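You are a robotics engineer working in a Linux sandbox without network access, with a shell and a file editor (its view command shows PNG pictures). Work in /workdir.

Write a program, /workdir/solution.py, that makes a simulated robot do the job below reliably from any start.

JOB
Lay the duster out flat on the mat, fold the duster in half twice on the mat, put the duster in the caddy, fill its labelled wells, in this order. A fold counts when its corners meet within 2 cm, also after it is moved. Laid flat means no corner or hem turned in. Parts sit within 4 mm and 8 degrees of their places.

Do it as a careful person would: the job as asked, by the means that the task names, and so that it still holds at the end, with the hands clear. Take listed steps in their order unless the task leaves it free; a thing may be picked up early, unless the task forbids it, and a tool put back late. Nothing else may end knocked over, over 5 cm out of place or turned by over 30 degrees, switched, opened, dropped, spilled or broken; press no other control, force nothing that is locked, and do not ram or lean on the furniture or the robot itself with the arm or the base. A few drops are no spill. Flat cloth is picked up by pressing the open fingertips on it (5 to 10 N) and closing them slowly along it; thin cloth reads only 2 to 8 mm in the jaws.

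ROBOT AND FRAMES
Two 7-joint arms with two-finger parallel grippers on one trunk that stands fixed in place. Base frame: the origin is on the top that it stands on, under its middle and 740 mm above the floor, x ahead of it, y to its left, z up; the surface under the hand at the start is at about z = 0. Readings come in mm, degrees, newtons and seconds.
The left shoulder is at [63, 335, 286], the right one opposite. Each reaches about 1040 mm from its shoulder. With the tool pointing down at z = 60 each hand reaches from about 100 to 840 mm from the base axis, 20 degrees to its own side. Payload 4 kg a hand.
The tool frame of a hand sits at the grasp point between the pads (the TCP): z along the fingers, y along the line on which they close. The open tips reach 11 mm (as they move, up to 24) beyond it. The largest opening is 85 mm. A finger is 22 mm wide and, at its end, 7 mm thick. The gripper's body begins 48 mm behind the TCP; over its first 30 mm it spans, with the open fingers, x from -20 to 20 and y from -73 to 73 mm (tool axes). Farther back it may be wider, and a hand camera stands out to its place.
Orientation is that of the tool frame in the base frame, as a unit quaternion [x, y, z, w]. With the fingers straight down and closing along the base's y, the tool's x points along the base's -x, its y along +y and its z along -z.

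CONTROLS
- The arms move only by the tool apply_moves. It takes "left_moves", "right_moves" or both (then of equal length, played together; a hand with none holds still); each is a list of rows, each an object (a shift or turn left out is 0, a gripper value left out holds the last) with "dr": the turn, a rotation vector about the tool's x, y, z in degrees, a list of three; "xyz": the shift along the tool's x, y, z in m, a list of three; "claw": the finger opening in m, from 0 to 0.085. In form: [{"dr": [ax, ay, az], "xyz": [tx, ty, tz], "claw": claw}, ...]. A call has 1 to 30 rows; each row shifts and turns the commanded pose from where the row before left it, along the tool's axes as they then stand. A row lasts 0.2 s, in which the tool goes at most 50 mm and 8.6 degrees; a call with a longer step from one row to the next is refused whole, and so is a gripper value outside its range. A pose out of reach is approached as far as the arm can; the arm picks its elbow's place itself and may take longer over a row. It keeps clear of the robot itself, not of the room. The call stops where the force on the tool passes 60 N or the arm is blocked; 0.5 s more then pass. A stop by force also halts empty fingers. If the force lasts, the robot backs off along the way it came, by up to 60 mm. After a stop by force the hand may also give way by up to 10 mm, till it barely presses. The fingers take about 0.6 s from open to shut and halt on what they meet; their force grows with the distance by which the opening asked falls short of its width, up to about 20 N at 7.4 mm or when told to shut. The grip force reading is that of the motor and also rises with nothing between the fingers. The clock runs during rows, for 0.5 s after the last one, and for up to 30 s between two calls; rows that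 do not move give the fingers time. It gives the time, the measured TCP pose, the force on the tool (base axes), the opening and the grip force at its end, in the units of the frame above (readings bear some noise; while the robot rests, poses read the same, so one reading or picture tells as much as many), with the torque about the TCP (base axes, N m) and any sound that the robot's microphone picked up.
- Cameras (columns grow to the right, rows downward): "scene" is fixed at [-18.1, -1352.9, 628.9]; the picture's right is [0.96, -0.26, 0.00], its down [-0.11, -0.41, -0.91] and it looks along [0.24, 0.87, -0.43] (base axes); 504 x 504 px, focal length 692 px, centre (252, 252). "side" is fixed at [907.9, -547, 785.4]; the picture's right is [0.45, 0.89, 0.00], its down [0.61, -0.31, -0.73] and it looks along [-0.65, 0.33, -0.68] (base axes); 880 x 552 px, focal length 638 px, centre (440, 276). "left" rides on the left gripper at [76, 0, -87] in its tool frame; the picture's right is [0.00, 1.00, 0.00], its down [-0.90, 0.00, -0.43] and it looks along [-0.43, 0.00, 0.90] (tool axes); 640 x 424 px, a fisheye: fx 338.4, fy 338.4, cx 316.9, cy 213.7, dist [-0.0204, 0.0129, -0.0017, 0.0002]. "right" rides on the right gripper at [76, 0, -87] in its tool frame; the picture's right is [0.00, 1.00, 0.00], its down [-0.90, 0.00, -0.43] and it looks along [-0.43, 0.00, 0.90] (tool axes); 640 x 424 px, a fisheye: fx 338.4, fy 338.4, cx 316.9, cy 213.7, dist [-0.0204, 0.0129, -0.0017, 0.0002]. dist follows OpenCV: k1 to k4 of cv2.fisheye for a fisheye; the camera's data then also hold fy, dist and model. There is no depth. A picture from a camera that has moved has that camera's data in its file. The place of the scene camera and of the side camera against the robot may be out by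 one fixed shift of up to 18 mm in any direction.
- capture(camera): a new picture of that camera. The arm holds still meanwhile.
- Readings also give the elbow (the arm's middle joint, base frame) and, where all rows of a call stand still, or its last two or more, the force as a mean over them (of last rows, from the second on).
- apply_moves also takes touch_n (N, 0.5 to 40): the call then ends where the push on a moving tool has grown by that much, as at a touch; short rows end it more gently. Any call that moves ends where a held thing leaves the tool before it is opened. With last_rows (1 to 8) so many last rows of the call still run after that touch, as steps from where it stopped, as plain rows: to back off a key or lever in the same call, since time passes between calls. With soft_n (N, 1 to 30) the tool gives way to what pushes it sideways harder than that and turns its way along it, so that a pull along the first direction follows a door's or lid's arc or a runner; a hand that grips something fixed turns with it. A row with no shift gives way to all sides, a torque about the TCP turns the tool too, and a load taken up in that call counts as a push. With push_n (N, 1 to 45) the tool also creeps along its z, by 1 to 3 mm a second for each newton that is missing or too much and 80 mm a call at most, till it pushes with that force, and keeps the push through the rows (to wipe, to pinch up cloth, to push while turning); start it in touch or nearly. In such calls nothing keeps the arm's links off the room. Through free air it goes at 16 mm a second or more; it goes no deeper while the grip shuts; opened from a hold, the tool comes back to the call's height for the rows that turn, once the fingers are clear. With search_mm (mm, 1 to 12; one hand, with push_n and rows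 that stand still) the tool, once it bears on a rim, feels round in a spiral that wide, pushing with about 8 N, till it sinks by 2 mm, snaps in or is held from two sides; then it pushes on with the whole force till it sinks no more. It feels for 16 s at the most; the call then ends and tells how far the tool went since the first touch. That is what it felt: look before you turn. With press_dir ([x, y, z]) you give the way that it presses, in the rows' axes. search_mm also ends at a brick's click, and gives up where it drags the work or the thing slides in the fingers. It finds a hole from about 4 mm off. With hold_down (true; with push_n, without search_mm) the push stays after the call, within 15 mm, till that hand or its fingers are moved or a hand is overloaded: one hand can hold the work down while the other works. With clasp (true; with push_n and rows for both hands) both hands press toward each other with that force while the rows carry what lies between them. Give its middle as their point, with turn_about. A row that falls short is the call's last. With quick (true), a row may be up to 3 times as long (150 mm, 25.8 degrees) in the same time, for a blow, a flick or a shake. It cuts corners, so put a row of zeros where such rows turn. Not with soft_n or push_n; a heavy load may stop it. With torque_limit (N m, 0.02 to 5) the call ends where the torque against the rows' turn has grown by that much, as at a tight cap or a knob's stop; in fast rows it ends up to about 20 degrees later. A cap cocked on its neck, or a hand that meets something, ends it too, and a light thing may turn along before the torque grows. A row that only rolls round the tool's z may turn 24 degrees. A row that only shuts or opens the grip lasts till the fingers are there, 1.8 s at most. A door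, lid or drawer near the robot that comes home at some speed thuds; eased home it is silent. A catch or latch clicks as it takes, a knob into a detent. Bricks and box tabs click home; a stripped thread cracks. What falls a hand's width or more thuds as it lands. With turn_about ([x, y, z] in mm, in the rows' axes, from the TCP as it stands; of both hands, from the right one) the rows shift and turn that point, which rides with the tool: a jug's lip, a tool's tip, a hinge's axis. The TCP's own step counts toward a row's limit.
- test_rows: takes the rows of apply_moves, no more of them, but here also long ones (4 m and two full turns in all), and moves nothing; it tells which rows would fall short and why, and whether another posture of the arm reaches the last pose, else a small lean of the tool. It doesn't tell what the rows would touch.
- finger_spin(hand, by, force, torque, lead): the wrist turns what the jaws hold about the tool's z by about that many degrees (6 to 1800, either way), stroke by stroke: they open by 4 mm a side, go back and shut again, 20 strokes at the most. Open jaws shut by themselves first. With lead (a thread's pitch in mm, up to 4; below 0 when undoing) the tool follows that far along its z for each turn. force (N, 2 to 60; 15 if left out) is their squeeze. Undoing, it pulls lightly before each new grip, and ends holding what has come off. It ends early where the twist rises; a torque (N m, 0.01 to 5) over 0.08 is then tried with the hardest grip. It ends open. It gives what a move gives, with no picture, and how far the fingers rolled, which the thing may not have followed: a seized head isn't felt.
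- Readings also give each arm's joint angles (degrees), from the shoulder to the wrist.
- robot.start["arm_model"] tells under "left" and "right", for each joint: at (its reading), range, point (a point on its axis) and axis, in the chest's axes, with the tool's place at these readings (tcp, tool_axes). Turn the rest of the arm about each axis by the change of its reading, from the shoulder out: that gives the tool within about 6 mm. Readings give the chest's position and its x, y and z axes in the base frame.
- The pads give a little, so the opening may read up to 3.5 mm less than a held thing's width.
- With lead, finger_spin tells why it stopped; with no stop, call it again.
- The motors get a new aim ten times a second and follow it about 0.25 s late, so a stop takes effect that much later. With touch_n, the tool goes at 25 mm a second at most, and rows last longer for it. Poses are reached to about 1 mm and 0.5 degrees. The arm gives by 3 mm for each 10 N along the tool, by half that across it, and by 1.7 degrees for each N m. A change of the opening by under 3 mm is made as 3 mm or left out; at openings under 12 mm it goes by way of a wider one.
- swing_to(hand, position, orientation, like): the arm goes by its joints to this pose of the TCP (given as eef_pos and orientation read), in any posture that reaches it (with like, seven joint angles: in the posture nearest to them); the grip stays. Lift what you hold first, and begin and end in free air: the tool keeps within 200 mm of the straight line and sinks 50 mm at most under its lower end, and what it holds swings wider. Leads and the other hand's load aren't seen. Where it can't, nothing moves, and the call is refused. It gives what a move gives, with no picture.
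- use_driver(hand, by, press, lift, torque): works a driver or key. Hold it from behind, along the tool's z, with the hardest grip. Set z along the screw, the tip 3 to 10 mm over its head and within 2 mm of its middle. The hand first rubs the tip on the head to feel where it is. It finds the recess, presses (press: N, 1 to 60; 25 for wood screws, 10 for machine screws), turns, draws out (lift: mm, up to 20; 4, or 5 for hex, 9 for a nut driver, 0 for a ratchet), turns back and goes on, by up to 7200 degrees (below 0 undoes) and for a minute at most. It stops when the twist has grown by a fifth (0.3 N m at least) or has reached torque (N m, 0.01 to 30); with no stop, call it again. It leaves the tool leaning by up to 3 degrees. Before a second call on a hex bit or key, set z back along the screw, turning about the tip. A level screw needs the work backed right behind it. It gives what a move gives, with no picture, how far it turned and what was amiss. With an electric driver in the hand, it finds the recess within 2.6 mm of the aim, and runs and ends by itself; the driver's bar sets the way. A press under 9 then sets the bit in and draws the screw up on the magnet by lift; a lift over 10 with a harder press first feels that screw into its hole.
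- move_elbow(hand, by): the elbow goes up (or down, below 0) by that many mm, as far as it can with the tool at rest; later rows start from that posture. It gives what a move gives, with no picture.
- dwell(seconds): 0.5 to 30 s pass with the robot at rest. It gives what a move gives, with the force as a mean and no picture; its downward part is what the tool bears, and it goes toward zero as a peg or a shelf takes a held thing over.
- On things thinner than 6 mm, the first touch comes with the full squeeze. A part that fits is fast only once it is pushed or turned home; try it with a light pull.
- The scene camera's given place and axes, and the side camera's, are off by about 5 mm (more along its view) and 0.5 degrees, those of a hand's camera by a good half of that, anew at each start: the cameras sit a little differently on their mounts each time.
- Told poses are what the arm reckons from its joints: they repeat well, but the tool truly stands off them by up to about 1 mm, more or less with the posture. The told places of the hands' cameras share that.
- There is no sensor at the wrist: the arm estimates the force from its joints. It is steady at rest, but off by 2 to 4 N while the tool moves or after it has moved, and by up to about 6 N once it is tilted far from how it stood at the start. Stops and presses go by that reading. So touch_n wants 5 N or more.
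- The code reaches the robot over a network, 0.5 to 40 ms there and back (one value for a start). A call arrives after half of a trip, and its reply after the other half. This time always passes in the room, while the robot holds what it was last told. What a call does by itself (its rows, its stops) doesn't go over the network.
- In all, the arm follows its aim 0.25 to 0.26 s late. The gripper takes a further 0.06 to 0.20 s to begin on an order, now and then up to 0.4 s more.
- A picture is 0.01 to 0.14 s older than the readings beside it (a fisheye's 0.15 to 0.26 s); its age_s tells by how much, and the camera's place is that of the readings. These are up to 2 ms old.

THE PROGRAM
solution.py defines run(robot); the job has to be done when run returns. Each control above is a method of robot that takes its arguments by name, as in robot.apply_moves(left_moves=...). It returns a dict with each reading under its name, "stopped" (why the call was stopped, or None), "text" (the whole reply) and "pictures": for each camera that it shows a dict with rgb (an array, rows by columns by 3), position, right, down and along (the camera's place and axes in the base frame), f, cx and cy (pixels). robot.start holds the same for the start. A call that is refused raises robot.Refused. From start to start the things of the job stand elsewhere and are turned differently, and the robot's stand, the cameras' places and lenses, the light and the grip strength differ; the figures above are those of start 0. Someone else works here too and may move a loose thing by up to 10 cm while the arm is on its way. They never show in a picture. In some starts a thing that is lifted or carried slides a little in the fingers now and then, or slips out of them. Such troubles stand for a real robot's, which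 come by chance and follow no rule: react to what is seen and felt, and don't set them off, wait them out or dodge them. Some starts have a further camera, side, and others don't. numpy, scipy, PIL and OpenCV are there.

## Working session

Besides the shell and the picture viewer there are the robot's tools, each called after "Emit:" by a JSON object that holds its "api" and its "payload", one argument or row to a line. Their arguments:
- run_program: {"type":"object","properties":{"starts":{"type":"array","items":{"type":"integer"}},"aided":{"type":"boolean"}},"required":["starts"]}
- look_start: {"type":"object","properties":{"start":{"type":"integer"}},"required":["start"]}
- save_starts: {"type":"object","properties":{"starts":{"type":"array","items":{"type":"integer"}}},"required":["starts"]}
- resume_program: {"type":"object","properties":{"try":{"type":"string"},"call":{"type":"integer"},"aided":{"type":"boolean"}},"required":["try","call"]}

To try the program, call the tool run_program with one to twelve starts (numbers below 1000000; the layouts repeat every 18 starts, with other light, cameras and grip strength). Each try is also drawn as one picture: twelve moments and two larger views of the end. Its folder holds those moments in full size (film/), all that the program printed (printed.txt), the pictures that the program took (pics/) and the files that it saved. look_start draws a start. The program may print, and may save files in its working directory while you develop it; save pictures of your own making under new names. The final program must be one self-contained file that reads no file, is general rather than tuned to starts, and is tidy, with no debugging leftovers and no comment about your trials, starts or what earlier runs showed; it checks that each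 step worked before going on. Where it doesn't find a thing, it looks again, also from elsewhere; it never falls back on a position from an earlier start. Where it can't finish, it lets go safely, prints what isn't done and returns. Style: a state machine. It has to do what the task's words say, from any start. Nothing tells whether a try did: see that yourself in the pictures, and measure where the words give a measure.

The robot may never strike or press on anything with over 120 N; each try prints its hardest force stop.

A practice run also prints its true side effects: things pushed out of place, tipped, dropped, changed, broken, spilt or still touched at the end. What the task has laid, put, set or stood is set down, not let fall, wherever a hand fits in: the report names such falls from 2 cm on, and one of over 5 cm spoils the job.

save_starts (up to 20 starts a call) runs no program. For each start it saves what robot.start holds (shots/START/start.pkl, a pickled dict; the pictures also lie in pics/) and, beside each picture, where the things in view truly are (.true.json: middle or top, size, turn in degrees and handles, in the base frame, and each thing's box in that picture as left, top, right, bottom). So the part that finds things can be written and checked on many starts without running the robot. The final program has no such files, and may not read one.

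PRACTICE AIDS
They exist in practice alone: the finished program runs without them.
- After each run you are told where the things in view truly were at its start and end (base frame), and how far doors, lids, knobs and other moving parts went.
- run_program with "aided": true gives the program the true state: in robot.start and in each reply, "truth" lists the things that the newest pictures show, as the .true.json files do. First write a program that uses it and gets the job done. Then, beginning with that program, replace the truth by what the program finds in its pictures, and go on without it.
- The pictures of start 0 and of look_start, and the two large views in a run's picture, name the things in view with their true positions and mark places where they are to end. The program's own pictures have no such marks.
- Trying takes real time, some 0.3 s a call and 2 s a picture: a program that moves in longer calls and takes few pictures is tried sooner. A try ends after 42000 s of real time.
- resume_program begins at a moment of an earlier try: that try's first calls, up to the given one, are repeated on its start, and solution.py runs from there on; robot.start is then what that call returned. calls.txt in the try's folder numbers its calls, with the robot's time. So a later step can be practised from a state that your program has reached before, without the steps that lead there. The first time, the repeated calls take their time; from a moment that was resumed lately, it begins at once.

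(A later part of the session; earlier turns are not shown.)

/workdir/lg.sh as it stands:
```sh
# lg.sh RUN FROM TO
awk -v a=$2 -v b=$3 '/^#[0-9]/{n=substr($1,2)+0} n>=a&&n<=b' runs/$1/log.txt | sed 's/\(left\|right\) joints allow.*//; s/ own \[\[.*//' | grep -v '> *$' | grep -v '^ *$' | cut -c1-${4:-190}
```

Emit:
{"api": "run_program", "payload": {
  "starts": [96,103,79,6,36,89,53,110],
  "aided": true
}}

```text
start 96: the program ran to its end; ended at 371 s after 163 calls; force stops 0; side effects: duster is still touched; picture: runs/185_start96/film.png
truly, at the start (base frame, mm): duster middle [397.0, -514.0, 17.0], its own corners [[255.0, -551.0, 12.0], [421.0, -664.0, 5.0], [517.0, -535.0, 5.0], [356.0, -374.0, 5.0]], 35% lying open; mat top [110.0, -103.0, 2.0], turned 45.0 degrees; caddy top [394.0, -513.0, 4.0], turned 54.0 degrees; caddy middle [417.0, -481.0, 13.0], turned -36.0 degrees; tool oil dropper middle [256.0, -383.0, 54.0], turned 10.0 degrees; polish tin middle [415.0, -163.0, 24.0], turned 163.0 degrees; grease stick middle [164.0, -302.0, 42.0], turned 2.0 degrees; round brush middle [323.0, -303.0, 53.0], turned -28.0 degrees; deep twenty-four socket middle [584.0, -682.0, 33.0], turned -57.0 degrees; short thirty-two socket middle [524.0, -744.0, 19.0], turned 151.0 degrees; spark plug socket middle [641.0, -624.0, 32.0], turned -66.0 degrees; tall socket extension middle [638.0, -740.0, 63.0], turned -75.0 degrees; deep eighteen socket middle [576.0, -797.0, 33.0], turned 165.0 degrees; deep twenty-seven socket middle [698.0, -679.0, 33.0], turned -60.0 degrees; drive adaptor middle [705.0, -565.0, 20.0], turned -58.0 degrees; short twenty-four socket middle [756.0, -619.0, 19.0], turned 175.0 degrees
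truly, at the end (base frame, mm): duster middle [214.0, -145.0, 116.0], its own corners [[74.0, -18.0, 34.0], [327.0, -273.0, 31.0], [336.0, -277.0, 33.0], [89.0, -23.0, 41.0]], 9% lying open; mat top [110.0, -103.0, 2.0], turned 45.0 degrees; caddy top [394.0, -513.0, 4.0], turned 54.0 degrees; caddy middle [417.0, -481.0, 13.0], turned -36.0 degrees; tool oil dropper middle [646.0, -195.0, 54.0], turned 8.0 degrees; polish tin middle [713.0, -331.0, 23.0], turned 160.0 degrees; grease stick middle [592.0, -141.0, 40.0], turned 107.0 degrees; round brush middle [695.0, -247.0, 53.0], turned -38.0 degrees
park: a move was stopped: stopped in row 14 (right hand): the held thing left the tool; the commanded pose is now the measured one

start 103: the program ran to its end; ended at 324 s after 148 calls; force stops 0; side effects: duster is still touched; picture: runs/185_start103/film.png
truly, at the start (base frame, mm): duster middle [440.0, -480.0, 17.0], its own corners [[293.0, -486.0, 12.0], [431.0, -633.0, 5.0], [552.0, -527.0, 5.0], [430.0, -335.0, 5.0]], 35% lying open; mat top [110.0, -103.0, 2.0], turned 45.0 degrees; caddy top [438.0, -479.0, 4.0], turned 42.0 degrees; caddy middle [467.0, -453.0, 13.0], turned -48.0 degrees; tool oil dropper middle [213.0, -437.0, 54.0], turned 8.0 degrees; polish tin middle [357.0, -204.0, 24.0], turned -16.0 degrees; grease stick middle [252.0, -367.0, 40.0], turned -11.0 degrees; round brush middle [354.0, -317.0, 53.0], turned -47.0 degrees; deep twenty-four socket middle [584.0, -682.0, 33.0], turned -57.0 degrees; spark plug socket middle [641.0, -624.0, 32.0], turned -66.0 degrees; short thirty-two socket middle [524.0, -744.0, 19.0], turned 151.0 degrees; tall socket extension middle [638.0, -740.0, 63.0],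 turned -75.0 degrees; drive adaptor middle [705.0, -565.0, 20.0], turned -58.0 degrees
truly, at the end (base frame, mm): duster middle [213.0, -142.0, 114.0], its own corners [[78.0, -11.0, 33.0], [334.0, -264.0, 31.0], [347.0, -263.0, 34.0], [91.0, -18.0, 40.0]], 10% lying open; mat top [110.0, -103.0, 2.0], turned 45.0 degrees; caddy top [437.0, -479.0, 4.0], turned 42.0 degrees; caddy middle [466.0, -453.0, 13.0], turned -48.0 degrees; tool oil dropper middle [597.0, -146.0, 54.0], turned 23.0 degrees; polish tin middle [716.0, -332.0, 23.0], turned -18.0 degrees; grease stick middle [646.0, -196.0, 40.0], turned 94.0 degrees; round brush middle [697.0, -249.0, 53.0], turned -47.0 degrees

start 79: the program ran to its end; ended at 313 s after 146 calls; force stops 0; side effects: duster is still touched; picture: runs/185_start79/film.png
truly, at the start (base frame, mm): duster middle [437.0, -494.0, 17.0], its own corners [[291.0, -505.0, 12.0], [434.0, -647.0, 5.0], [551.0, -537.0, 5.0], [423.0, -349.0, 5.0]], 35% lying open; mat top [110.0, -103.0, 2.0], turned 45.0 degrees; caddy top [435.0, -493.0, 4.0], turned 44.0 degrees; caddy middle [463.0, -466.0, 13.0], turned -46.0 degrees; tool oil dropper middle [218.0, -432.0, 54.0], turned 139.0 degrees; polish tin middle [372.0, -196.0, 24.0], turned -146.0 degrees; grease stick middle [393.0, -261.0, 40.0], turned 37.0 degrees; round brush middle [272.0, -324.0, 53.0], turned -59.0 degrees; deep twenty-four socket middle [584.0, -682.0, 33.0], turned -57.0 degrees; spark plug socket middle [641.0, -624.0, 32.0], turned -66.0 degrees; short thirty-two socket middle [524.0, -744.0, 19.0], turned 151.0 degrees; tall socket extension middle [638.0, -740.0, 63.0], turned -75.0 degrees; drive adaptor middle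 [705.0, -565.0, 20.0], turned -58.0 degrees; deep eighteen socket middle [576.0, -797.0, 33.0], turned 165.0 degrees; deep twenty-seven socket middle [698.0, -679.0, 33.0], turned -60.0 degrees; short twenty-four socket middle [756.0, -619.0, 19.0], turned 175.0 degrees
truly, at the end (base frame, mm): duster middle [214.0, -145.0, 114.0], its own corners [[79.0, -14.0, 33.0], [330.0, -271.0, 32.0], [341.0, -274.0, 33.0], [94.0, -21.0, 35.0]], 11% lying open; mat top [110.0, -103.0, 2.0], turned 45.0 degrees; caddy top [438.0, -490.0, 4.0], turned 43.0 degrees; caddy middle [466.0, -463.0, 13.0], turned -47.0 degrees; tool oil dropper middle [594.0, -145.0, 54.0], turned 154.0 degrees; polish tin middle [714.0, -331.0, 23.0], turned -145.0 degrees; grease stick middle [696.0, -247.0, 40.0], turned 37.0 degrees; round brush middle [648.0, -196.0, 53.0], turned -74.0 degrees

start 6: the program ran to its end; ended at 322 s after 147 calls; force stops 0; side effects: duster is still touched; picture: runs/185_start6/film.png
truly, at the start (base frame, mm): duster middle [397.0, -514.0, 17.0], its own corners [[255.0, -551.0, 12.0], [421.0, -664.0, 5.0], [517.0, -535.0, 5.0], [356.0, -374.0, 5.0]], 35% lying open; mat top [110.0, -103.0, 2.0], turned 45.0 degrees; caddy top [394.0, -513.0, 4.0], turned 54.0 degrees; caddy middle [417.0, -481.0, 13.0], turned -36.0 degrees; tool oil dropper middle [256.0, -383.0, 54.0], turned 10.0 degrees; polish tin middle [415.0, -163.0, 24.0], turned 163.0 degrees; grease stick middle [164.0, -302.0, 42.0], turned 2.0 degrees; round brush middle [323.0, -303.0, 53.0], turned -28.0 degrees; deep twenty-four socket middle [584.0, -682.0, 33.0], turned -57.0 degrees; short thirty-two socket middle [524.0, -744.0, 19.0], turned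 151.0 degrees; tall socket extension middle [638.0, -740.0, 63.0], turned -75.0 degrees; spark plug socket middle [641.0, -624.0, 32.0], turned -66.0 degrees; deep eighteen socket middle [576.0, -797.0, 33.0], turned 165.0 degrees; deep twenty-seven socket middle [698.0, -679.0, 33.0], turned -60.0 degrees; drive adaptor middle [705.0, -565.0, 20.0], turned -58.0 degrees; short twenty-four socket middle [756.0, -619.0, 19.0], turned 175.0 degrees
truly, at the end (base frame, mm): duster middle [215.0, -148.0, 115.0], its own corners [[73.0, -23.0, 32.0], [332.0, -272.0, 32.0], [345.0, -276.0, 34.0], [91.0, -28.0, 37.0]], 9% lying open; mat top [110.0, -103.0, 2.0], turned 45.0 degrees; caddy top [394.0, -513.0, 4.0], turned 54.0 degrees; caddy middle [417.0, -481.0, 13.0], turned -36.0 degrees; tool oil dropper middle [647.0, -196.0, 54.0], turned 10.0 degrees; polish tin middle [714.0, -332.0, 23.0], turned 160.0 degrees; grease stick middle [594.0, -144.0, 40.0], turned 107.0 degrees; round brush middle [698.0, -246.0, 53.0], turned -29.0 degrees

start 36: the program ran to its end; ended at 325 s after 143 calls; force stops 0; side effects: duster is still touched; picture: runs/185_start36/film.png
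truly, at the start (base frame, mm): duster middle [408.0, -481.0, 17.0], its own corners [[262.0, -501.0, 12.0], [414.0, -634.0, 5.0], [525.0, -516.0, 5.0], [384.0, -338.0, 5.0]], 34% lying open; mat top [110.0, -103.0, 2.0], turned 45.0 degrees; caddy top [405.0, -480.0, 4.0], turned 48.0 degrees; caddy middle [432.0, -451.0, 13.0], turned -42.0 degrees; tool oil dropper middle [211.0, -404.0, 54.0], turned 60.0 degrees; polish tin middle [324.0, -250.0, 24.0], turned -98.0 degrees; grease stick middle [433.0, -179.0, 40.0], turned -55.0 degrees; round brush middle [310.0, -349.0, 53.0], turned -49.0 degrees; deep twenty-four socket middle [584.0, -682.0, 33.0], turned -57.0 degrees; short thirty-two socket middle [524.0, -744.0, 19.0], turned 151.0 degrees; tall socket extension middle [638.0, -740.0, 63.0], turned -75.0 degrees; spark plug socket middle [641.0, -624.0, 32.0], turned -66.0 degrees; deep eighteen socket middle [576.0, -797.0, 33.0], turned 165.0 degrees; deep twenty-seven socket middle [698.0, -679.0, 33.0], turned -60.0 degrees; drive adaptor middle [705.0, -565.0, 20.0], turned -58.0 degrees; short twenty-four socket middle [756.0, -619.0, 19.0], turned 175.0 degrees
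truly, at the end (base frame, mm): duster middle [215.0, -145.0, 115.0], its own corners [[74.0, -18.0, 35.0], [329.0, -271.0, 31.0], [342.0, -275.0, 33.0], [88.0, -24.0, 41.0]], 11% lying open; mat top [110.0, -103.0, 2.0], turned 45.0 degrees; caddy top [405.0, -480.0, 4.0], turned 48.0 degrees; caddy middle [432.0, -451.0, 13.0], turned -42.0 degrees; tool oil dropper middle [579.0, -128.0, 54.0], turned -164.0 degrees; polish tin middle [682.0, -261.0, 23.0], turned -70.0 degrees; grease stick middle [715.0, -331.0, 40.0], turned -55.0 degrees; round brush middle [630.0, -179.0, 53.0], turned -49.0 degrees

start 89: the program ran to its end; ended at 329 s after 143 calls; force stops 0; side effects: duster is still touched; picture: runs/185_start89/film.png
truly, at the start (base frame, mm): duster middle [392.0, -500.0, 17.0], its own corners [[250.0, -464.0, 12.0], [342.0, -644.0, 5.0], [488.0, -576.0, 5.0], [424.0, -358.0, 5.0]], 35% lying open; mat top [110.0, -103.0, 2.0], turned 45.0 degrees; caddy top [391.0, -498.0, 4.0], turned 26.0 degrees; caddy middle [426.0, -481.0, 13.0], turned -64.0 degrees; tool oil dropper middle [174.0, -446.0, 54.0], turned -126.0 degrees; polish tin middle [429.0, -174.0, 23.0], turned 28.0 degrees; grease stick middle [225.0, -372.0, 40.0], turned 145.0 degrees; round brush middle [353.0, -272.0, 53.0], turned -18.0 degrees; spark plug socket middle [641.0, -624.0, 32.0], turned -66.0 degrees; deep twenty-four socket middle [584.0, -682.0, 33.0], turned -57.0 degrees; tall socket extension middle [638.0, -740.0, 63.0], turned -75.0 degrees; drive adaptor middle [705.0, -565.0, 20.0], turned -58.0 degrees; short thirty-two socket middle [524.0, -744.0, 19.0], turned 151.0 degrees; deep twenty-seven socket middle [698.0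, -679.0, 33.0], turned -60.0 degrees; deep eighteen socket middle [576.0, -797.0, 33.0], turned 165.0 degrees; short twenty-four socket middle [756.0, -619.0, 19.0], turned 175.0 degrees
truly, at the end (base frame, mm): duster middle [215.0, -144.0, 115.0], its own corners [[69.0, -25.0, 31.0], [328.0, -273.0, 33.0], [341.0, -275.0, 33.0], [92.0, -34.0, 39.0]], 9% lying open; mat top [110.0, -103.0, 2.0], turned 45.0 degrees; caddy top [391.0, -498.0, 4.0], turned 26.0 degrees; caddy middle [426.0, -481.0, 13.0], turned -64.0 degrees; tool oil dropper middle [598.0, -146.0, 54.0], turned -156.0 degrees; polish tin middle [715.0, -333.0, 23.0], turned 28.0 degrees; grease stick middle [647.0, -197.0, 40.0], turned -95.0 degrees; round brush middle [698.0, -249.0, 53.0], turned -18.0 degrees

start 53: the program ran to its end; ended at 330 s after 143 calls; force stops 0; side effects: duster is still touched; picture: runs/185_start53/film.png
truly, at the start (base frame, mm): duster middle [392.0, -500.0, 17.0], its own corners [[250.0, -464.0, 12.0], [342.0, -644.0, 5.0], [488.0, -576.0, 5.0], [424.0, -358.0, 5.0]], 35% lying open; mat top [110.0, -103.0, 2.0], turned 45.0 degrees; caddy top [391.0, -498.0, 4.0], turned 26.0 degrees; caddy middle [426.0, -481.0, 13.0], turned -64.0 degrees; tool oil dropper middle [174.0, -446.0, 54.0], turned -126.0 degrees; polish tin middle [429.0, -174.0, 23.0], turned 28.0 degrees; grease stick middle [225.0, -372.0, 40.0], turned 145.0 degrees; round brush middle [353.0, -272.0, 53.0], turned -18.0 degrees; deep twenty-four socket middle [584.0, -682.0, 33.0], turned -57.0 degrees; spark plug socket middle [641.0, -624.0, 32.0], turned -66.0 degrees; short thirty-two socket middle [524.0, -744.0, 19.0], turned 151.0 degrees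; tall socket extension middle [638.0, -740.0, 63.0], turned -75.0 degrees; drive adaptor middle [705.0, -565.0, 20.0], turned -58.0 degrees; deep eighteen socket middle [576.0, -797.0, 33.0], turned 165.0 degrees; deep twenty-seven socket middle [698.0, -679.0, 33.0], turned -60.0 degrees; short twenty-four socket middle [756.0, -619.0, 19.0], turned 175.0 degrees
truly, at the end (base frame, mm): duster middle [217.0, -145.0, 115.0], its own corners [[72.0, -24.0, 34.0], [332.0, -271.0, 31.0], [342.0, -277.0, 32.0], [94.0, -22.0, 34.0]], 9% lying open; mat top [110.0, -103.0, 2.0], turned 45.0 degrees; caddy top [390.0, -497.0, 4.0], turned 26.0 degrees; caddy middle [425.0, -480.0, 13.0], turned -64.0 degrees; tool oil dropper middle [599.0, -144.0, 54.0], turned -155.0 degrees; polish tin middle [716.0, -330.0, 23.0], turned 20.0 degrees; grease stick middle [649.0, -194.0, 40.0], turned -115.0 degrees; round brush middle [702.0, -244.0, 53.0], turned -18.0 degrees
park: a move was stopped: stopped in row 6 (right hand): the held thing left the tool; the commanded pose is now the measured one

start 110: the program ran to its end; ended at 310 s after 143 calls; force stops 0; side effects: duster is still touched; picture: runs/185_start110/film.png
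truly, at the start (base frame, mm): duster middle [370.0, -532.0, 17.0], its own corners [[224.0, -544.0, 12.0], [368.0, -685.0, 5.0], [484.0, -574.0, 5.0], [354.0, -387.0, 5.0]], 35% lying open; mat top [110.0, -103.0, 2.0], turned 45.0 degrees; caddy top [368.0, -531.0, 4.0], turned 44.0 degrees; caddy middle [396.0, -504.0, 13.0], turned -46.0 degrees; tool oil dropper middle [241.0, -413.0, 54.0], turned 10.0 degrees; polish tin middle [388.0, -252.0, 23.0], turned 132.0 degrees; grease stick middle [215.0, -357.0, 40.0], turned 127.0 degrees; round brush middle [288.0, -325.0, 53.0], turned -67.0 degrees; spark plug socket middle [641.0, -623.0, 32.0], turned -66.0 degrees; deep twenty-four socket middle [585.0, -682.0, 33.0], turned -57.0 degrees; short thirty-two socket middle [524.0, -744.0, 19.0], turned 151.0 degrees; drive adaptor middle [705.0, -565.0, 20.0], turned -58.0 degrees
truly, at the end (base frame, mm): duster middle [211.0, -145.0, 117.0], its own corners [[74.0, -14.0, 46.0], [321.0, -269.0, 29.0], [334.0, -281.0, 33.0], [87.0, -24.0, 34.0]], 11% lying open; mat top [110.0, -103.0, 2.0], turned 45.0 degrees; caddy top [370.0, -527.0, 4.0], turned 44.0 degrees; caddy middle [398.0, -499.0, 13.0], turned -46.0 degrees; tool oil dropper middle [648.0, -203.0, 54.0], turned 145.0 degrees; polish tin middle [713.0, -341.0, 23.0], turned 132.0 degrees; grease stick middle [598.0, -152.0, 40.0], turned -113.0 degrees; round brush middle [697.0, -256.0, 53.0], turned -81.0 degrees
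```

```bash
cd /workdir; for d in runs/185_*; do echo $d $(grep -h '^D[01]\|^!!' $d/log.txt); grep -h '^RES' $d/log.txt | cut -d' ' -f4- | paste -d'|' - - - -; done
```

```text
runs/185_start103 D0 [-96.2 222. 6. ] D1 [-101.1 221.3 3. ] D1 [-106.1 222. 5. ]
graze h[-15,-8] [-11,-16] [-6,-8]|roll h[-15,-6] [-11,-13] [-8,-4]|late h[-14,-4] [-13,-12] [-7,-7]|cur h[-13,-4] [-16,-12] [-8,-10]
graze h[-14,-4] [-13,-11] [-8,-8]|roll h[-13,-4] [-13,-15] [-8,-11]|late h[-13,-4] [-17,-11] [-10,-13]|cur h[-14,-4] [-18,-10] [-11,-13]
runs/185_start110 D0 [-95.5 222.7 3. ] D1 [-97.6 226.3 3. ] D1 [-103.2 229.1 3. ]
graze h[-19,-4] [-16,4] [-13,-12]|roll h[-17,-3] [-15,-5] [-11,-13]|late h[-17,-3] [-15,-5] [-11,-10]|cur h[-18,-4] [-16,4] [-17,-11]
graze h[-16,-2] [-15,6] [-17,-11]|roll h[-17,-3] [-16,6] [-18,-13]|late h[-16,-3] [-16,-4] [-13,-13]|cur h[-16,-3] [-16,4] [-18,-12]
runs/185_start36 D0 [-99. 222. 4.] D1 [-106.8 225.6 3. ] D1 [-114.6 227.7 3. ]
late h[-16,-6] [-13,-13] [-8,-11]|cur h[-13,-5] [-12,-12] [-8,-8]|graze h[-14,-4] [-13,-11] [-10,-10]|roll h[-15,-5] [-13,-12] [-10,-10]
late h[-14,-6] [-16,-11] [-11,-13]|cur h[-14,-6] [-13,-9] [-12,-11]|graze h[-15,-5] [-13,-11] [-11,-11]|roll h[-15,-5] [-14,-10] [-11,-11]
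runs/185_start53 !! TROUBLE a move was stopped: stopped in row 6 (right hand): the held thing left the tool; the commanded pose is now the measured one D0 [-94.8 222. 7. ]
cur h[-11,-12] [-8,-10] [-8,-8]|graze h[-11,-13] [-8,-8] [-7,-8]|roll h[-11,-16] [-8,-10] [-8,-9]|late h[-11,-16] [-11,-12] [-7,-8]
cur h[-11,-32] [-10,-11] [-8,-6]|graze h[-11,-31] [-10,-10] [-7,-7]|roll h[-12,-30] [-11,-11] [-8,-10]|late h[-11,-33] [-13,-11] [-9,-8]
runs/185_start6 D0 [-98.3 222.7 4. ] D1 [-100.4 226.3 3. ] D1 [-108.9 230.5 3. ]
late h[-20,-13] [-16,-13] [-9,-11]|cur h[-16,-8] [-14,-13] [-9,-8]|graze h[-16,-8] [-15,-13] [-9,-9]|roll h[-16,-11] [-16,-15] [-11,-11]
late h[-16,-9] [-17,-16] [-10,-10]|cur h[-16,-9] [-15,-13] [-10,-7]|graze h[-16,-15] [-15,-13] [-12,-11]|roll h[-17,-10] [-16,-15] [-11,-12]
runs/185_start79 D0 [-99.7 224.2 3. ] D1 [-103.2 224.9 3. ] D1 [-111. 228.4 3. ]
roll h[-19,-6] [-12,-15] [-6,-11]|late h[-13,-6] [-13,-12] [-9,-9]|cur h[-14,-4] [-16,-10] [-11,-8]|graze h[-16,-4] [-15,-9] [-11,-9]
roll h[-16,-6] [-15,-9] [-10,-10]|late h[-16,-6] [-16,-11] [-11,-10]|cur h[-16,-6] [-16,-10] [-11,-7]|graze h[-16,-6] [-14,-8] [-11,-9]
runs/185_start89 D0 [-97.6 220.6 5. ] D1 [-96.2 223.4 3. ] D1 [-97.6 226.3 3. ]
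graze h[-30,-14] [-15,-19] [-7,-8]|roll h[-21,-8] [-16,-18] [-7,-8]|late h[-21,-8] [-21,-16] [-10,-8]|cur h[-22,-11] [-18,-15] [-10,-4]
graze h[-22,-9] [-17,-14] [-10,-8]|roll h[-21,-10] [-18,-15] [-9,-8]|late h[-23,-10] [-21,-15] [-11,-9]|cur h[-22,-11] [-18,-13] [-9,-5]
runs/185_start96 !! TROUBLE a move was stopped: stopped in row 14 (right hand): the held thing left the tool; the commanded pose is now the measured one D0 [-99. 222. 3.] D1 [-102.5 224.2 3. ] D1 [-107.5 226.3 3. ]
cur h[-18,-11] [-12,-13] [-6,-8]|graze h[-14,-10] [-13,-12] [-7,-10]|roll h[-14,-8] [-13,-13] [-8,-13]|late h[-15,-9] [-15,-12] [-8,-10]
cur h[-16,-8] [-13,-12] [-8,-8]|graze h[-16,-13] [-13,-11] [-8,-9]|roll h[-15,-12] [-15,-12] [-9,-13]|late h[-16,-8] [-15,-12] [-8,-10]
```

```bash
cd /workdir && sh lg.sh 177_start108 27 176 | grep -v '^#\|own\|     >' | cut -c1-110 | uniq | head -120
```

```text
      true grease stick [589.7 267.3  40. ] tilt 0
   standing 52 [254.4  37.5   0. ] 0 0.57
== park after call 27 rt=50 cpu=5
   standing 52 [255.5  46.2   0. ] 0 0.61
   held 52 [-0.7  0.  46.2] was [-0.1 -0.  46.2] tilt -0.1
!! TROUBLE a move was stopped: stopped in row 17 (right hand): the held thing left the tool; the commanded pos
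== recover after call 35 rt=61 cpu=6
      true polish tin [396.7 167.6  26. ] tilt 89
   standing 52 [401.  162.1   0. ] 0 0.43
   lying 52 [378.1 159.6  26. ] 20 0.67
   standing 30 [590.3 266.6   0. ] 0 0.53
   lying 30 [560.8 248.9  15. ] 31 0.43
   standing 26 [316.7 -32.7   0. ] 0 0.54
   lying 26 [482.   21.3  61. ] -99 0.2
   standing 35 [ 283.6 -142.8    0. ] 0 0.43
   lying 35 [ 311.6 -120.2   17.5] -141 0.26
   cloth [[390, -176], [591, -161], [557, 35], [363, 27]] sides [201.8 199.3 194.1 205. ] area 0.335 blunt [15
== park after call 46 rt=82 cpu=9
   standing 26 [315.7 -33.2   0. ] 0 0.88
   held 26 [-0.2  0.  66.3] was [-0.2  0.  65.2] tilt 0.0
      true round brush [517.6 291.3  70. ] tilt 0
   held 26 [-0.2  0.  66.3] was [-0.2  0.  65.2] tilt 0.0
== park after call 59 rt=106 cpu=10
      true round brush [518.3 290.6  53. ] tilt 0
   standing 35 [ 284.7 -142.9    0. ] 0 0.79
   held 35 [22.1  0.  58.2] was [20.8 -0.  58. ] tilt -2.7
      true tool oil dropper [444.8 314.7  73. ] tilt 0
   held 35 [22.1  0.  58.6] was [20.8 -0.  58. ] tilt -1.5
== park after call 73 rt=130 cpu=11
== recover after call 77 rt=140 cpu=12
      true tool oil dropper [444.1 315.4  54. ] tilt 0
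      true polish tin [374.8 229.1  26. ] tilt 89
   standing 52 [382.2 230.8   0. ] 0 0.35
   lying 52 [406.4 239.9  26. ] -159 0.65
   standing 30 [589.7 266.    0. ] 0 0.51
   lying 30 [561.2 248.7  15. ] 31 0.41
   standing 26 [517.2 290.    0. ] 0 0.58
   lying 26 [381.6 -27.3  61. ] 48 0.17
   standing 35 [443.8 314.7   0. ] 0 0.49
   lying 35 [446.9 295.7  17.5] 96 0.29
   cloth [[391, -176], [592, -161], [558, 35], [364, 28]] sides [201.7 199.2 194.  205.7] area 0.337 blunt [15
== park after call 87 rt=158 cpu=15
   lying 52 [353.9 221.9  26. ] 19 0.34
== park after call 89 rt=161 cpu=15
   lying 52 [406.3 239.4  26. ] -159 0.82
== park after call 91 rt=165 cpu=15
   lying 52 [354.2 221.9  26. ] 18 0.34
== park after call 93 rt=170 cpu=15
== recover after call 97 rt=181 cpu=15
      true polish tin [355.  291.3  26. ] tilt 89
   standing 52 [358.2 284.1   0. ] 0 0.36
   lying 52 [335.4 283.7  26. ] 20 0.6
   standing 30 [589.6 265.9   0. ] 0 0.51
   lying 30 [561.  248.9  15. ] 30 0.41
   standing 26 [516.6 289.4   0. ] 0 0.58
   lying 26 [381.7 -26.7  61. ] 48 0.18
   standing 35 [442.8 314.7   0. ] 0 0.48
   lying 35 [445.4 295.   17.5] 95 0.29
   standing 52 [359.4 284.7   0. ] 0 0.36
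   lying 52 [335.9 283.9  26. ] 20 0.59
   standing 52 [359.5 284.8   0. ] 0 0.36
   lying 52 [335.7 284.   26. ] 20 0.59
   cloth [[391, -176], [593, -162], [559, 35], [364, 27]] sides [202.6 200.1 194.9 205. ] area 0.338 blunt [14
== park after call 113 rt=209 cpu=20
   lying 52 [366.7 266.3  26. ] 109 0.71
== park after call 115 rt=212 cpu=20
   lying 52 [335.3 286.3  26. ] 17 0.65
== park after call 117 rt=215 cpu=20
   lying 52 [367.7 265.5  26. ] 110 0.72
== park after call 119 rt=218 cpu=20
== recover after call 123 rt=230 cpu=20
      true polish tin [296.3 273.7  26. ] tilt 89
   standing 52 [287.9 285.9   0. ] 0 0.42
   lying 52 [327.5 279.9  26. ] -168 0.62
   standing 30 [590.2 266.3   0. ] 0 0.52
   lying 30 [561.2 248.5  15. ] 31 0.42
   standing 26 [517.7 289.9   0. ] 0 0.58
   lying 26 [460.5  42.9  61. ] -122 0.15
   standing 35 [443.4 315.7   0. ] 0 0.47
   lying 35 [436.3 268.6  17.5] 81 0.37
   cloth [[390, -176], [591, -161], [557, 34], [363, 27]] sides [201.6 198.4 194.2 204.7] area 0.336 blunt [17
== park after call 134 rt=250 cpu=23
   lying 52 [277.7 270.6  26. ] 8 0.62
== park after call 136 rt=253 cpu=23
   lying 52 [329.6 278.5  26. ] -170 0.86
== park after call 138 rt=257 cpu=24
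   lying 52 [277.5 270.8  26. ] 8 0.63
== park after call 140 rt=262 cpu=24
== recover after call 144 rt=272 cpu=24
      true polish tin [287.1 339.4  26. ] tilt 89
   standing 52 [278.2 355.7   0. ] 0 0.42
   lying 52 [309.4 343.4  26. ] -170 0.55
   standing 30 [590.4 266.4   0. ] 0 0.52
   lying 30 [561.9 249.   15. ] 31 0.42
   standing 26 [517.5 290.    0. ] 0 0.61
   lying 26 [516.7 -72.4  61. ] 155 0.18
   standing 35 [443.5 315.1   0. ] 0 0.48
   lying 35 [446.7 295.8  17.5] 96 0.29
   standing 52 [277.7 357.7   0. ] 0 0.43
   lying 52 [309.1 344.   26. ] -169 0.54
   standing 52 [277.7 357.7   0. ] 0 0.43
   lying 52 [309.1 344.   26. ] -169 0.55
   cloth [[390, -176], [593, -162], [559, 35], [364, 28]] sides [203.6 199.5 194.3 205.6] area 0.337 blunt [13
== park after call 160 rt=299 cpu=27
   standing 52 [276.9 361.2   0. ] 0 0.49
   held 52 [-1.7  0.  63.8] was [ 0.6  0.  46.5] tilt -0.1
      true polish tin [366.3 291.3  61. ] tilt 89
   held 52 [-7.7  0.  63.3] was [-1.7  0.  63.8] tilt 7.4
      true polish tin [365.6 292.   58. ] tilt 87
   held 52 [-4.7  0.  63.6] was [-7.7  0.  63.3] tilt -2.7
== spread after call 175 rt=319 cpu=28
```

```bash
cd /workdir && cat src/p5_job.py
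```

```text
# ---------------------------------------------------------------- looking round

HOVER = 155.0                                  # a TCP height at which a hand clears all the items
LEFT_ASIDE = [-70, 270, 300], down(0), 85      # where the left hand waits
HEAPED, RUMPLED, OPEN, FLAT, HALVED, QUARTERED, STOWED = range(7)


class Bench:
    """What is known of the things on the bench, and the ways to look at them."""

    def __init__(self, robot):
        self.arms = Arms(robot)
        self.mount = np.zeros(6)
        self.white = np.ones(3)
        self.caddy = None
        self.places = {}            # each item's foot and axis
        self.doubts = 0             # how many looks in a row have shown an item at another place
        self.filled = []            # the items that stand in their wells
        self.stage = HEAPED         # how far the duster has got
        self.shape = None           # the duster as last seen
        self.aim = 0.0              # how far beside the duster's middle line to pinch it
        self.lead = 45.0            # the heading of the folded duster's closed corner

    def view(self, picture=None):
        picture = picture or self.arms.robot.capture(camera="right")["pictures"]["right"]
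        return View(picture, self.arms.frame, self.mount, self.white)

    def view_from(self, pose, left=None):
        """Take the right hand, open, to a pose and look; the left one may go to a pose meanwhile."""
        way = [(*station, 85) for station in self.arms.route("right", pose)]
        self.arms.move(right=way, rest=1, slack=40, **({"left": [left] * len(way)} if left else {}))
        self.arms.raise_elbow("right")
        return self.view()

    def overhead(self, middle, height):
        """The pose from which the picture is centred on a place and the fingers hide little."""
        return by_camera(at(middle, height), down(90, -13))

    def ground(self, points):
        """The height of what a thing rests on at these places."""
        in_tray = np.abs(self.caddy.local(points)[..., :2]).max(-1) < Caddy.TRAY
        return np.where(in_tray, self.heap() - 8, np.where(self.caddy.distance(points) < 0, Caddy.TOP, 0.0))

    def heap(self):
        return {HEAPED: 56.0, STOWED: 22.0}.get(self.stage, 12.0)

    def first_look(self):
        """Find the caddy, learn from its wells how the camera sits, and give the pictures taken."""
        arms = self.arms
        aside = heading_of(arms.place("left") - arms.foot("left")) - 8
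        parked = at(arms.foot("left") + along(aside) * 300, 330), down(aside)
        view, out = self.view(), heading_of(arms.place("right") - arms.foot("right"))
        for turn, reach in ((0, 560), (30, 500), (-25, 500), (15, 400)):
            if find_wells(view):
                break
            view = self.view_from((at(arms.foot("right") + along(out + turn) * reach, 300), down(out + turn)),
                                  left=parked)
        wells = find_wells(view)
        if not wells:
            raise Trouble("the caddy was not found")
        caddy = Caddy.through(wells)
        row = caddy.place(0, Caddy.ROW)
        out = heading_of(row - arms.foot("right"))
        ahead = out + wrap(caddy.heading - out, 180)
        pictures = [view.picture]
        for turn, height in ((-90, 150), (10, 300), (90, 150)):
            arms.go(right=(at(row, height), down(ahead + turn)), left=parked, rest=1)
            pictures.append(self.view().picture)
        self.mount, misfit = calibrate(pictures, arms.frame)
        wells = find_wells(self.view(pictures[-1]))
        if misfit > 0.8 or not wells:
            raise Trouble("the pictures of the wells do not agree")
        self.white = table_colour([self.view(picture) for picture in pictures[1:]], Caddy.through(wells))
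        return pictures

    def find_frame(self, wells_picture):
        """Find the mat and work in its frame from now on; give the picture that showed it."""
        arms = self.arms
        caddy = Caddy.through(find_wells(self.view(wells_picture)))
        toward = heading_of(caddy.middle)
        for ahead, left, height in ((270, 60, 470), (230, 110, 520), (330, 20, 520)):
            lookout = along(toward) * ahead + along(toward + 90) * left
            view = self.view_from(by_camera(at(lookout, height), down(toward + 90, -13)))
            mat = find_mat(view)
            if mat:
                toward = heading_of(caddy.middle - mat[0])
                arms.frame = Frame(mat[0], toward + wrap(mat[1] - toward, 90))
                self.caddy = Caddy.through(find_wells(self.view(wells_picture)))
                return view.picture
        raise Trouble("the mat was not found")

    def check_caddy(self, view):
        """Make sure from a view, or from others, where the caddy stands; True if it has not moved."""
        empty = [name for name in Caddy.WELLS if name not in self.filled]

        def in_place(view):
            wells = trace_wells(view, self.caddy)
            return sum(span(wells[name], self.caddy.well(name)) < 5 for name in empty if name in wells)

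        for side in (None, 0, 70, -70):
            if side is not None:
                view = self.view_from(self.overhead(self.caddy.place(side - 30, 130), 320))
            wells = {name: place for name, place in find_wells(view, 2).items() if name in empty}
            found = Caddy.through(wells) if len(wells) > 1 else None
            if in_place(view) >= min(2, len(empty)):
                self.caddy = found if len(wells) > 2 else self.caddy
                return True
            if found and abs(wrap(found.heading - self.caddy.heading)) < 45:
                for name in self.filled:
                    self.places[name] = at(found.well(name), Caddy.FLOOR), UP
                self.caddy = found
                return False
        raise Trouble("the caddy was not found")

    def find_items(self, views):
        """Find the items that are not in their wells, from more sides where the views leave doubt."""
        lookouts = [by_camera([470, 0, 340], down(10, 8)), by_camera([420, 150, 360], down(-60, 5)),
                    self.overhead([220, 60], 470), by_camera([560, 200, 330], down(20, 0)),
                    by_camera([330, -60, 330], down(70, 0))]
        missing = {name: [] for name in ITEMS if name not in self.filled}
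        for count, lookout in enumerate(lookouts):
            views.append(self.view_from(lookout))
            for name in list(missing) if len(views) > 2 else ():
                foot, axis, score, lead = find_item(views[-3:], ITEMS[name], np.array([330.0, 80, 0]), 360, self.ground)
                agreeing = sum(span(foot, guess) < 10 for guess in missing[name])
                missing[name].append(foot)
                if score > 0.33 - 0.05 * agreeing and lead > 0.1 - 0.03 * count:
                    self.places[name] = foot, axis
                    del missing[name]
            if not missing:
                return
        raise Trouble(f"the {min(missing)} was not found")


# ---------------------------------------------------------------- moving the items

SPOTS = [np.array([u, v, 0.0]) for u in range(638, 220, -24) for v in range(-70, 380, 24)]

# Ways to move a lying item: how far behind its middle and above its top the fingertips begin, their lean, their travel.
NUDGES = (40, -18, 0, 70), (7, 4, 0, 42), (15, 8, 40, 34), (11, 8, 40, 22), (7, 8, 40, 12)


def in_the_way(foot):
    """Whether a thing at this place would hinder the work with the duster."""
    return foot[0] < 335 or foot[1] < 250


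def leans_far(pose):
    return pose[1].apply(UP)[2] > -0.77


def upright_pose(hold, foot, camera):
    """The hand's pose in which an item, held so, stands on a place."""
    rot = down(camera, math.degrees(math.atan2(-hold[1][0], -hold[1][2])))
    return foot - rot.apply(hold[0]), rot


class Porter(Bench):
    """Takes the items with the right hand, carries them and stands them down.

    A hold is an item's foot and axis in the tool frame.
    """

    def posts(self, but):
        """What a hand has to keep clear of, as upright posts; but names the item that it works on."""
        posts = [(self.arms.foot("right"), 55, 340), (self.arms.trunk(), 80, 900)]
        if but:
            posts.append((at(LEFT_ASIDE[0], 0), 150, 900))
        for name, (foot, axis) in self.places.items():
            item = ITEMS[name]
            if name != but and axis[2] > 0.7:
                posts.append((foot, item.width / 2, foot[2] + item.height + 2))
            elif name != but:
                posts += [(foot + axis * item.height * share, item.width / 2 + 4, foot[2] + item.width / 2)
                          for share in (0.1, 0.37, 0.63, 0.9)]
        return posts

    def room_at(self, pose, name, gap, hold=None):
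        """How much room the right hand has at a pose, with the item in it if a hold is given."""
        hand = pose[0] + pose[1].apply(hand_points(round(gap)))
        load = [pose[0] + pose[1].apply(item_points(ITEMS[name], *hold))] if hold else []
        return min(room(np.vstack([hand, *load]), self.posts(name), self.caddy, self.heap()), hand[:, 2].min() + 14)

    def can_be_at(self, pose, name, least, gap=None):
        """Whether the hand, open for an item or to a gap, has this much room at a pose and gets there from above."""
        return (self.room_at(pose, name, ITEMS[name].width + 20 if gap is None else gap) > least
                and all(self.arms.reaches("right", (place, pose[1])) for place in (pose[0], at(pose[0], HOVER))))

    def grasps(self, name, for_well):
        """The ways to take an item, as (cost, pose)."""
        item, (foot, axis) = ITEMS[name], self.places[name]
        out = heading_of(foot - self.arms.foot("right"))
        if axis[2] > 0.7:
            best = self.caddy.heading + 20 if for_well else out
            return [(0.12 * lean + 0.02 * abs(wrap(out + turn - best)),
                     (foot + UP * item.grip, down(out + turn, lean)))
                    for lean in ((0,) if for_well else (0, 10, 20, 28, 36)) for turn in range(-135, 136, 15)]
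        choices = []
        for lean, bank, side, share in itertools.product(range(-24, 45, 8), (0, -12, 12), (0, 180), (0.53, 0.68, 0.33)):
            rot = tip_over(heading_of(axis) + 90, bank) * down(heading_of(axis) + side, lean, heading_of(axis))
            middle = foot + axis * min(item.height * share, item.grip)
            floor = foot[2] - item.width / 2 + 3 + (item.width / 2 + 14) * abs(rot.apply([0, 1, 0])[2])
            back = max(0.0, (by_tips(at(middle, floor), rot, item.width)[0][2] - middle[2]) / -rot.apply(UP)[2])
            cost = 0.2 * abs(lean - 28) + 0.3 * abs(bank) + side / 30 + 30 * abs(share - 0.53)
            choices.append((cost, (middle - rot.apply(UP) * back, rot)))
        return choices

    def grasp_pose(self, name, least, for_well=False):
        gap = ITEMS[name].width + 20
        choices = [(cost - min(self.room_at(pose, name, gap), 16), pose) for cost, pose in self.grasps(name, for_well)]
        return next((pose for _, pose in sorted(choices, key=lambda choice: choice[0])
                     if self.can_be_at(pose, name, least)), None)

    def free_spots(self, name):
        """Places where an item can stand, the best first."""
        others = self.posts(name)
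        here = self.arms.place("right")
        free = [spot for spot in SPOTS if self.caddy.distance(spot) > 62 and span(spot, self.arms.foot("right")) < 690
                and all(span(spot, foot) > radius + 52 for foot, radius, _ in others)]
        if self.stage == STOWED:
            return sorted(free, key=lambda spot: span(spot, here))
        return sorted(free, key=lambda spot: span(spot, here) + 2000 if in_the_way(spot)
                      else 2 * abs(spot[1] - min(310, 560 - spot[0] / 2)) - spot[0] + 400 * (spot[0] > 600 or spot[1] > 330))

    def spot_pose(self, name, hold):
        """A pose in which the held item stands on a free place, or failing that lies there easy to take."""
        arms = self.arms
        start = arms.pose("right")
        camera = attitude(start[1])[0]
        turns = sorted(range(-180, 180, 15), key=abs)
        spots = self.free_spots(name)
        standing = (upright_pose(hold, spot, camera + turn) for spot in spots for turn in turns)
        roomy = sorted(spots, key=lambda spot: 0.1 * spot[0] - room(at(spot, 50)[None], self.posts(name), self.caddy, 50))
        headings = (heading_of(roomy[0] - arms.foot("right")) + side for side in (100, -100, 130, -130))
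        yaws = [Rotation.from_euler("z", heading - heading_of(start[1].apply(hold[1])), degrees=True)
                for heading in headings]
        lying = ((at(spot, ITEMS[name].width / 2) - (yaw * start[1]).apply(hold[0] + hold[1] * 50), yaw * start[1])
                 for spot in roomy for yaw in yaws)
        for pose in itertools.chain(standing, lying):
            if (self.room_at(pose, name, ITEMS[name].width, hold) > 12 and self.can_be_at(pose, name, 8)
                    and arms.can_tilt("right", (at(pose[0], HOVER), pose[1]))):
                return pose
        raise Trouble(f"there is no free place for the {name}")

    def sight(self, name, grasp):
        """Look at an item from above the pose to take it in; True if it is where it was thought to be."""
        item, (foot, axis) = ITEMS[name], self.places[name]
        above = at(grasp[0], HOVER + foot[2]), grasp[1]
        aside = above[0] + at(grasp[1].apply([50, 0, 0]), 0), grasp[1]
        roomy = self.room_at(aside, name, 85) > 10 and self.arms.reaches("right", aside)
        find = find_standing if axis[2] > 0.7 else find_lying
        middle = foot + axis * item.height / 2
        *place, score = find([self.view_from(aside if roomy else above)], item, middle, 110, self.ground)
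        in_place = span(place[0], foot) < 9 and place[1] @ axis > 0.98
        if score < (0.12 if in_place else 0.22):
            raise Trouble(f"the {name} is not where it was")
        self.places[name] = tuple(place)
        self.doubts = 0 if in_place else self.doubts + 1
        return in_place

    def roll_clear(self, name):
        """Push or roll a fallen item, with the fingertips, away from what it leans on or what keeps the hand off it."""
        arms, item, (foot, axis) = self.arms, ITEMS[name], self.places[name]
        way = max((along(heading_of(axis) + turn) for turn in (90, -90)),
                  key=lambda way: room(item_points(item, foot + way * 25, axis), self.posts(name), self.caddy, 0))
        for (behind, above, bank, travel), side, lean in itertools.product(NUDGES, (0, 180), (0, 15, -15)):
            camera = heading_of(axis if bank else way) + side
            place, rot = by_tips(foot + axis * item.height * 0.45 - way * behind + UP * (item.width / 2 + above),
                                 tip_over(heading_of(way), bank) * down(camera, lean, heading_of(axis)))
            if axis[2] < 0.7 and self.can_be_at((place, rot), name, -7 if bank else 0, gap=0):
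                arms.move(right=[(*station, 0) for station in arms.route("right", (at(place, HOVER), rot))])
                arms.go(right=(place, rot), step=10, touch_n=12)
                if above > 0:
                    arms.settle("right")
                arms.shift(right=way * travel, step=4)
                arms.go(right=(at(arms.place("right"), HOVER), None))
                return
        raise Trouble(f"the {name} cannot be reached")

    def take(self, name, pose):
        """Lower the hand round an item, grip it and give the hold."""
        arms, item = self.arms, ITEMS[name]
        above = at(pose[0], HOVER + self.places[name][0][2]), pose[1]
        arms.move(right=[(*station, item.width + 20) for station in arms.route("right", above)])
        free = arms.force("right")[2]
        if arms.go(right=pose, step=10, touch_n=15) or arms.force("right")[2] > free + 7:
            raise Trouble(f"the hand met something at the {name}")
        arms.go(right=pose)
        arms.go(right=(None, None, 0), rest=1)
        foot, axis = self.places[name]
        place, rot = arms.pose("right")
        flat = np.array([1, 0, 1])
        hold = rot.inv().apply(foot - place) * flat, unit(rot.inv().apply(axis) * flat)
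        return self.check_hold(name, hold)[0]

    def check_hold(self, name, hold):
        """Look how the item sits in the fingers; give the hold, whether it is as it was, and the view."""
        if abs(self.arms.gap("right") - ITEMS[name].width) > 5:
            raise Trouble(f"the {name} is not in the hand")
        view = self.view()
        seen = find_held(view, ITEMS[name], self.arms.pose("right"), hold)
        same = np.linalg.norm(seen[0] - hold[0]) < 4 and seen[1] @ hold[1] > math.cos(math.radians(4))
        return hold if same else seen, same, view

    def carry(self, name, hold, end):
        """Carry the held item to a little above a pose, as low as the things on the way allow."""
        arms, item = self.arms, ITEMS[name]
        start = arms.pose("right")
        base = max(start[0][2], end[0][2]) + 18
        poses = [start, without_lean(end), end] if leans_far(end) else [start, end]
        bends = [np.array([u, v, 0.0]) for u in (230, 290, 360, 450) for v in (0, 120, 220, 290)]

        def length(bend):
            return span(start[0], bend) + span(bend, end[0])

        heights = (0, 24), (0, 10), (24, 10), (60, 10), (110, 10)
        for (lift, margin), bend in itertools.product(heights, [None, *sorted(bends, key=length)[:9]]):
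            way = [(at(place, base + lift), rot) for place, rot in poses]
            if bend is not None:
                turned = arms.between("right", *way[:2])(span(start[0], bend) / length(bend))[1]
                way.insert(1, (at(bend, base + lift), turned))
            least = min(margin, *(self.room_at(pose, name, item.width, hold) - 1 for pose in (way[0], way[-1])))
            if all(self.room_at(arms.between("right", *leg)(share), name, item.width, hold) > least
                   for leg in zip(way, way[1:]) for share in np.linspace(0, 1, 14)):
                break
        if leans_far(end):
            arms.move(right=way[:-1], step=22)
            arms.tilt("right", way[-1])
            way = []
        arms.move(right=[*way, (end[0] + UP * 18, end[1])], step=22, rest=1)

    def let_go(self, name):
        arms = self.arms
        arms.go(right=(None, None, ITEMS[name].width + 18), rest=1)
        arms.go(right=(at(arms.place("right"), HOVER), None), step=30)

    def stand_down(self, name, hold):
        """Stand the held item on a free place."""
        arms = self.arms
        pose = self.spot_pose(name, hold)
        self.carry(name, hold, pose)
        spot, upright = pose[0] + pose[1].apply(hold[0]), pose[1].apply(hold[1])[2] > 0.7
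        for _ in range(3):
            hold, same, _ = self.check_hold(name, hold)
            if same or not upright:
                break
            pose = upright_pose(hold, spot, attitude(pose[1])[0])
            arms.move(right=[(arms.place("right") + UP * 8, None), (pose[0] + UP * 12, pose[1])], step=15, rest=1)
        if not arms.go(right=(pose[0] + UP, pose[1]), step=5, touch_n=12):
            arms.settle("right")
        place, rot = arms.pose("right")
        self.places[name] = place + rot.apply(hold[0]), UP if upright else rot.apply(hold[1])
        self.let_go(name)
        if leans_far(pose):
            arms.tilt("right", without_lean(arms.pose("right")))

    def beside_well(self, name, hold):
        """A pose on the table with room for the held item, from which its well is seen."""
        caddy, width = self.caddy, ITEMS[name].width
        shifts = sorted(itertools.product(range(-90, 31, 15), range(-10, 51, 15)), key=np.linalg.norm)
        poses = [upright_pose(hold, caddy.place(Caddy.WELLS[name][0] + ahead, Caddy.ROW + 50 + width / 2 + left),
                              caddy.heading) for ahead, left in shifts]
        return max(poses, key=lambda pose: min(self.room_at((pose[0] + UP * 18, pose[1]), name, width, hold), 13))

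    def insert(self, name, hold):
        """Stand the held item in its well; False if it has slid in the fingers on the way."""
        arms, caddy = self.arms, self.caddy
        self.carry(name, hold, self.beside_well(name, hold))
        hold, same, view = self.check_hold(name, hold)
        well = trace_disc(view, caddy.well(name), Caddy.WELLS[name][1])
        if not same or well is None:
            self.stand_down(name, hold)
            return False
        place, rot = upright_pose(hold, well, caddy.heading)
        arms.move(right=[(at(arms.place("right"), place[2] + 14), rot), (place + UP * 14, rot)], step=15, rest=1)
        hold, same, _ = self.check_hold(name, hold)
        if not same:
            self.stand_down(name, hold)
            return False
        for height in (7, 4):
            arms.go(right=(place + UP * height, rot))
        seated = place[2] - Caddy.TOP + Caddy.FLOOR
        for _ in range(2):
            arms.go(right=(at(place, seated - 2), rot), step=4, touch_n=8)
            if arms.place("right")[2] > seated + 8:
                arms.call("apply_moves", right_moves=[{}] * 3, push_n=9, search_mm=5)
            if arms.place("right")[2] < seated + 8:
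                self.places[name] = at(well, Caddy.FLOOR), UP
                self.let_go(name)
                return True
            arms.go(right=(place + UP * 5, rot))
        self.stand_down(name, self.check_hold(name, hold)[0])
        return False
```

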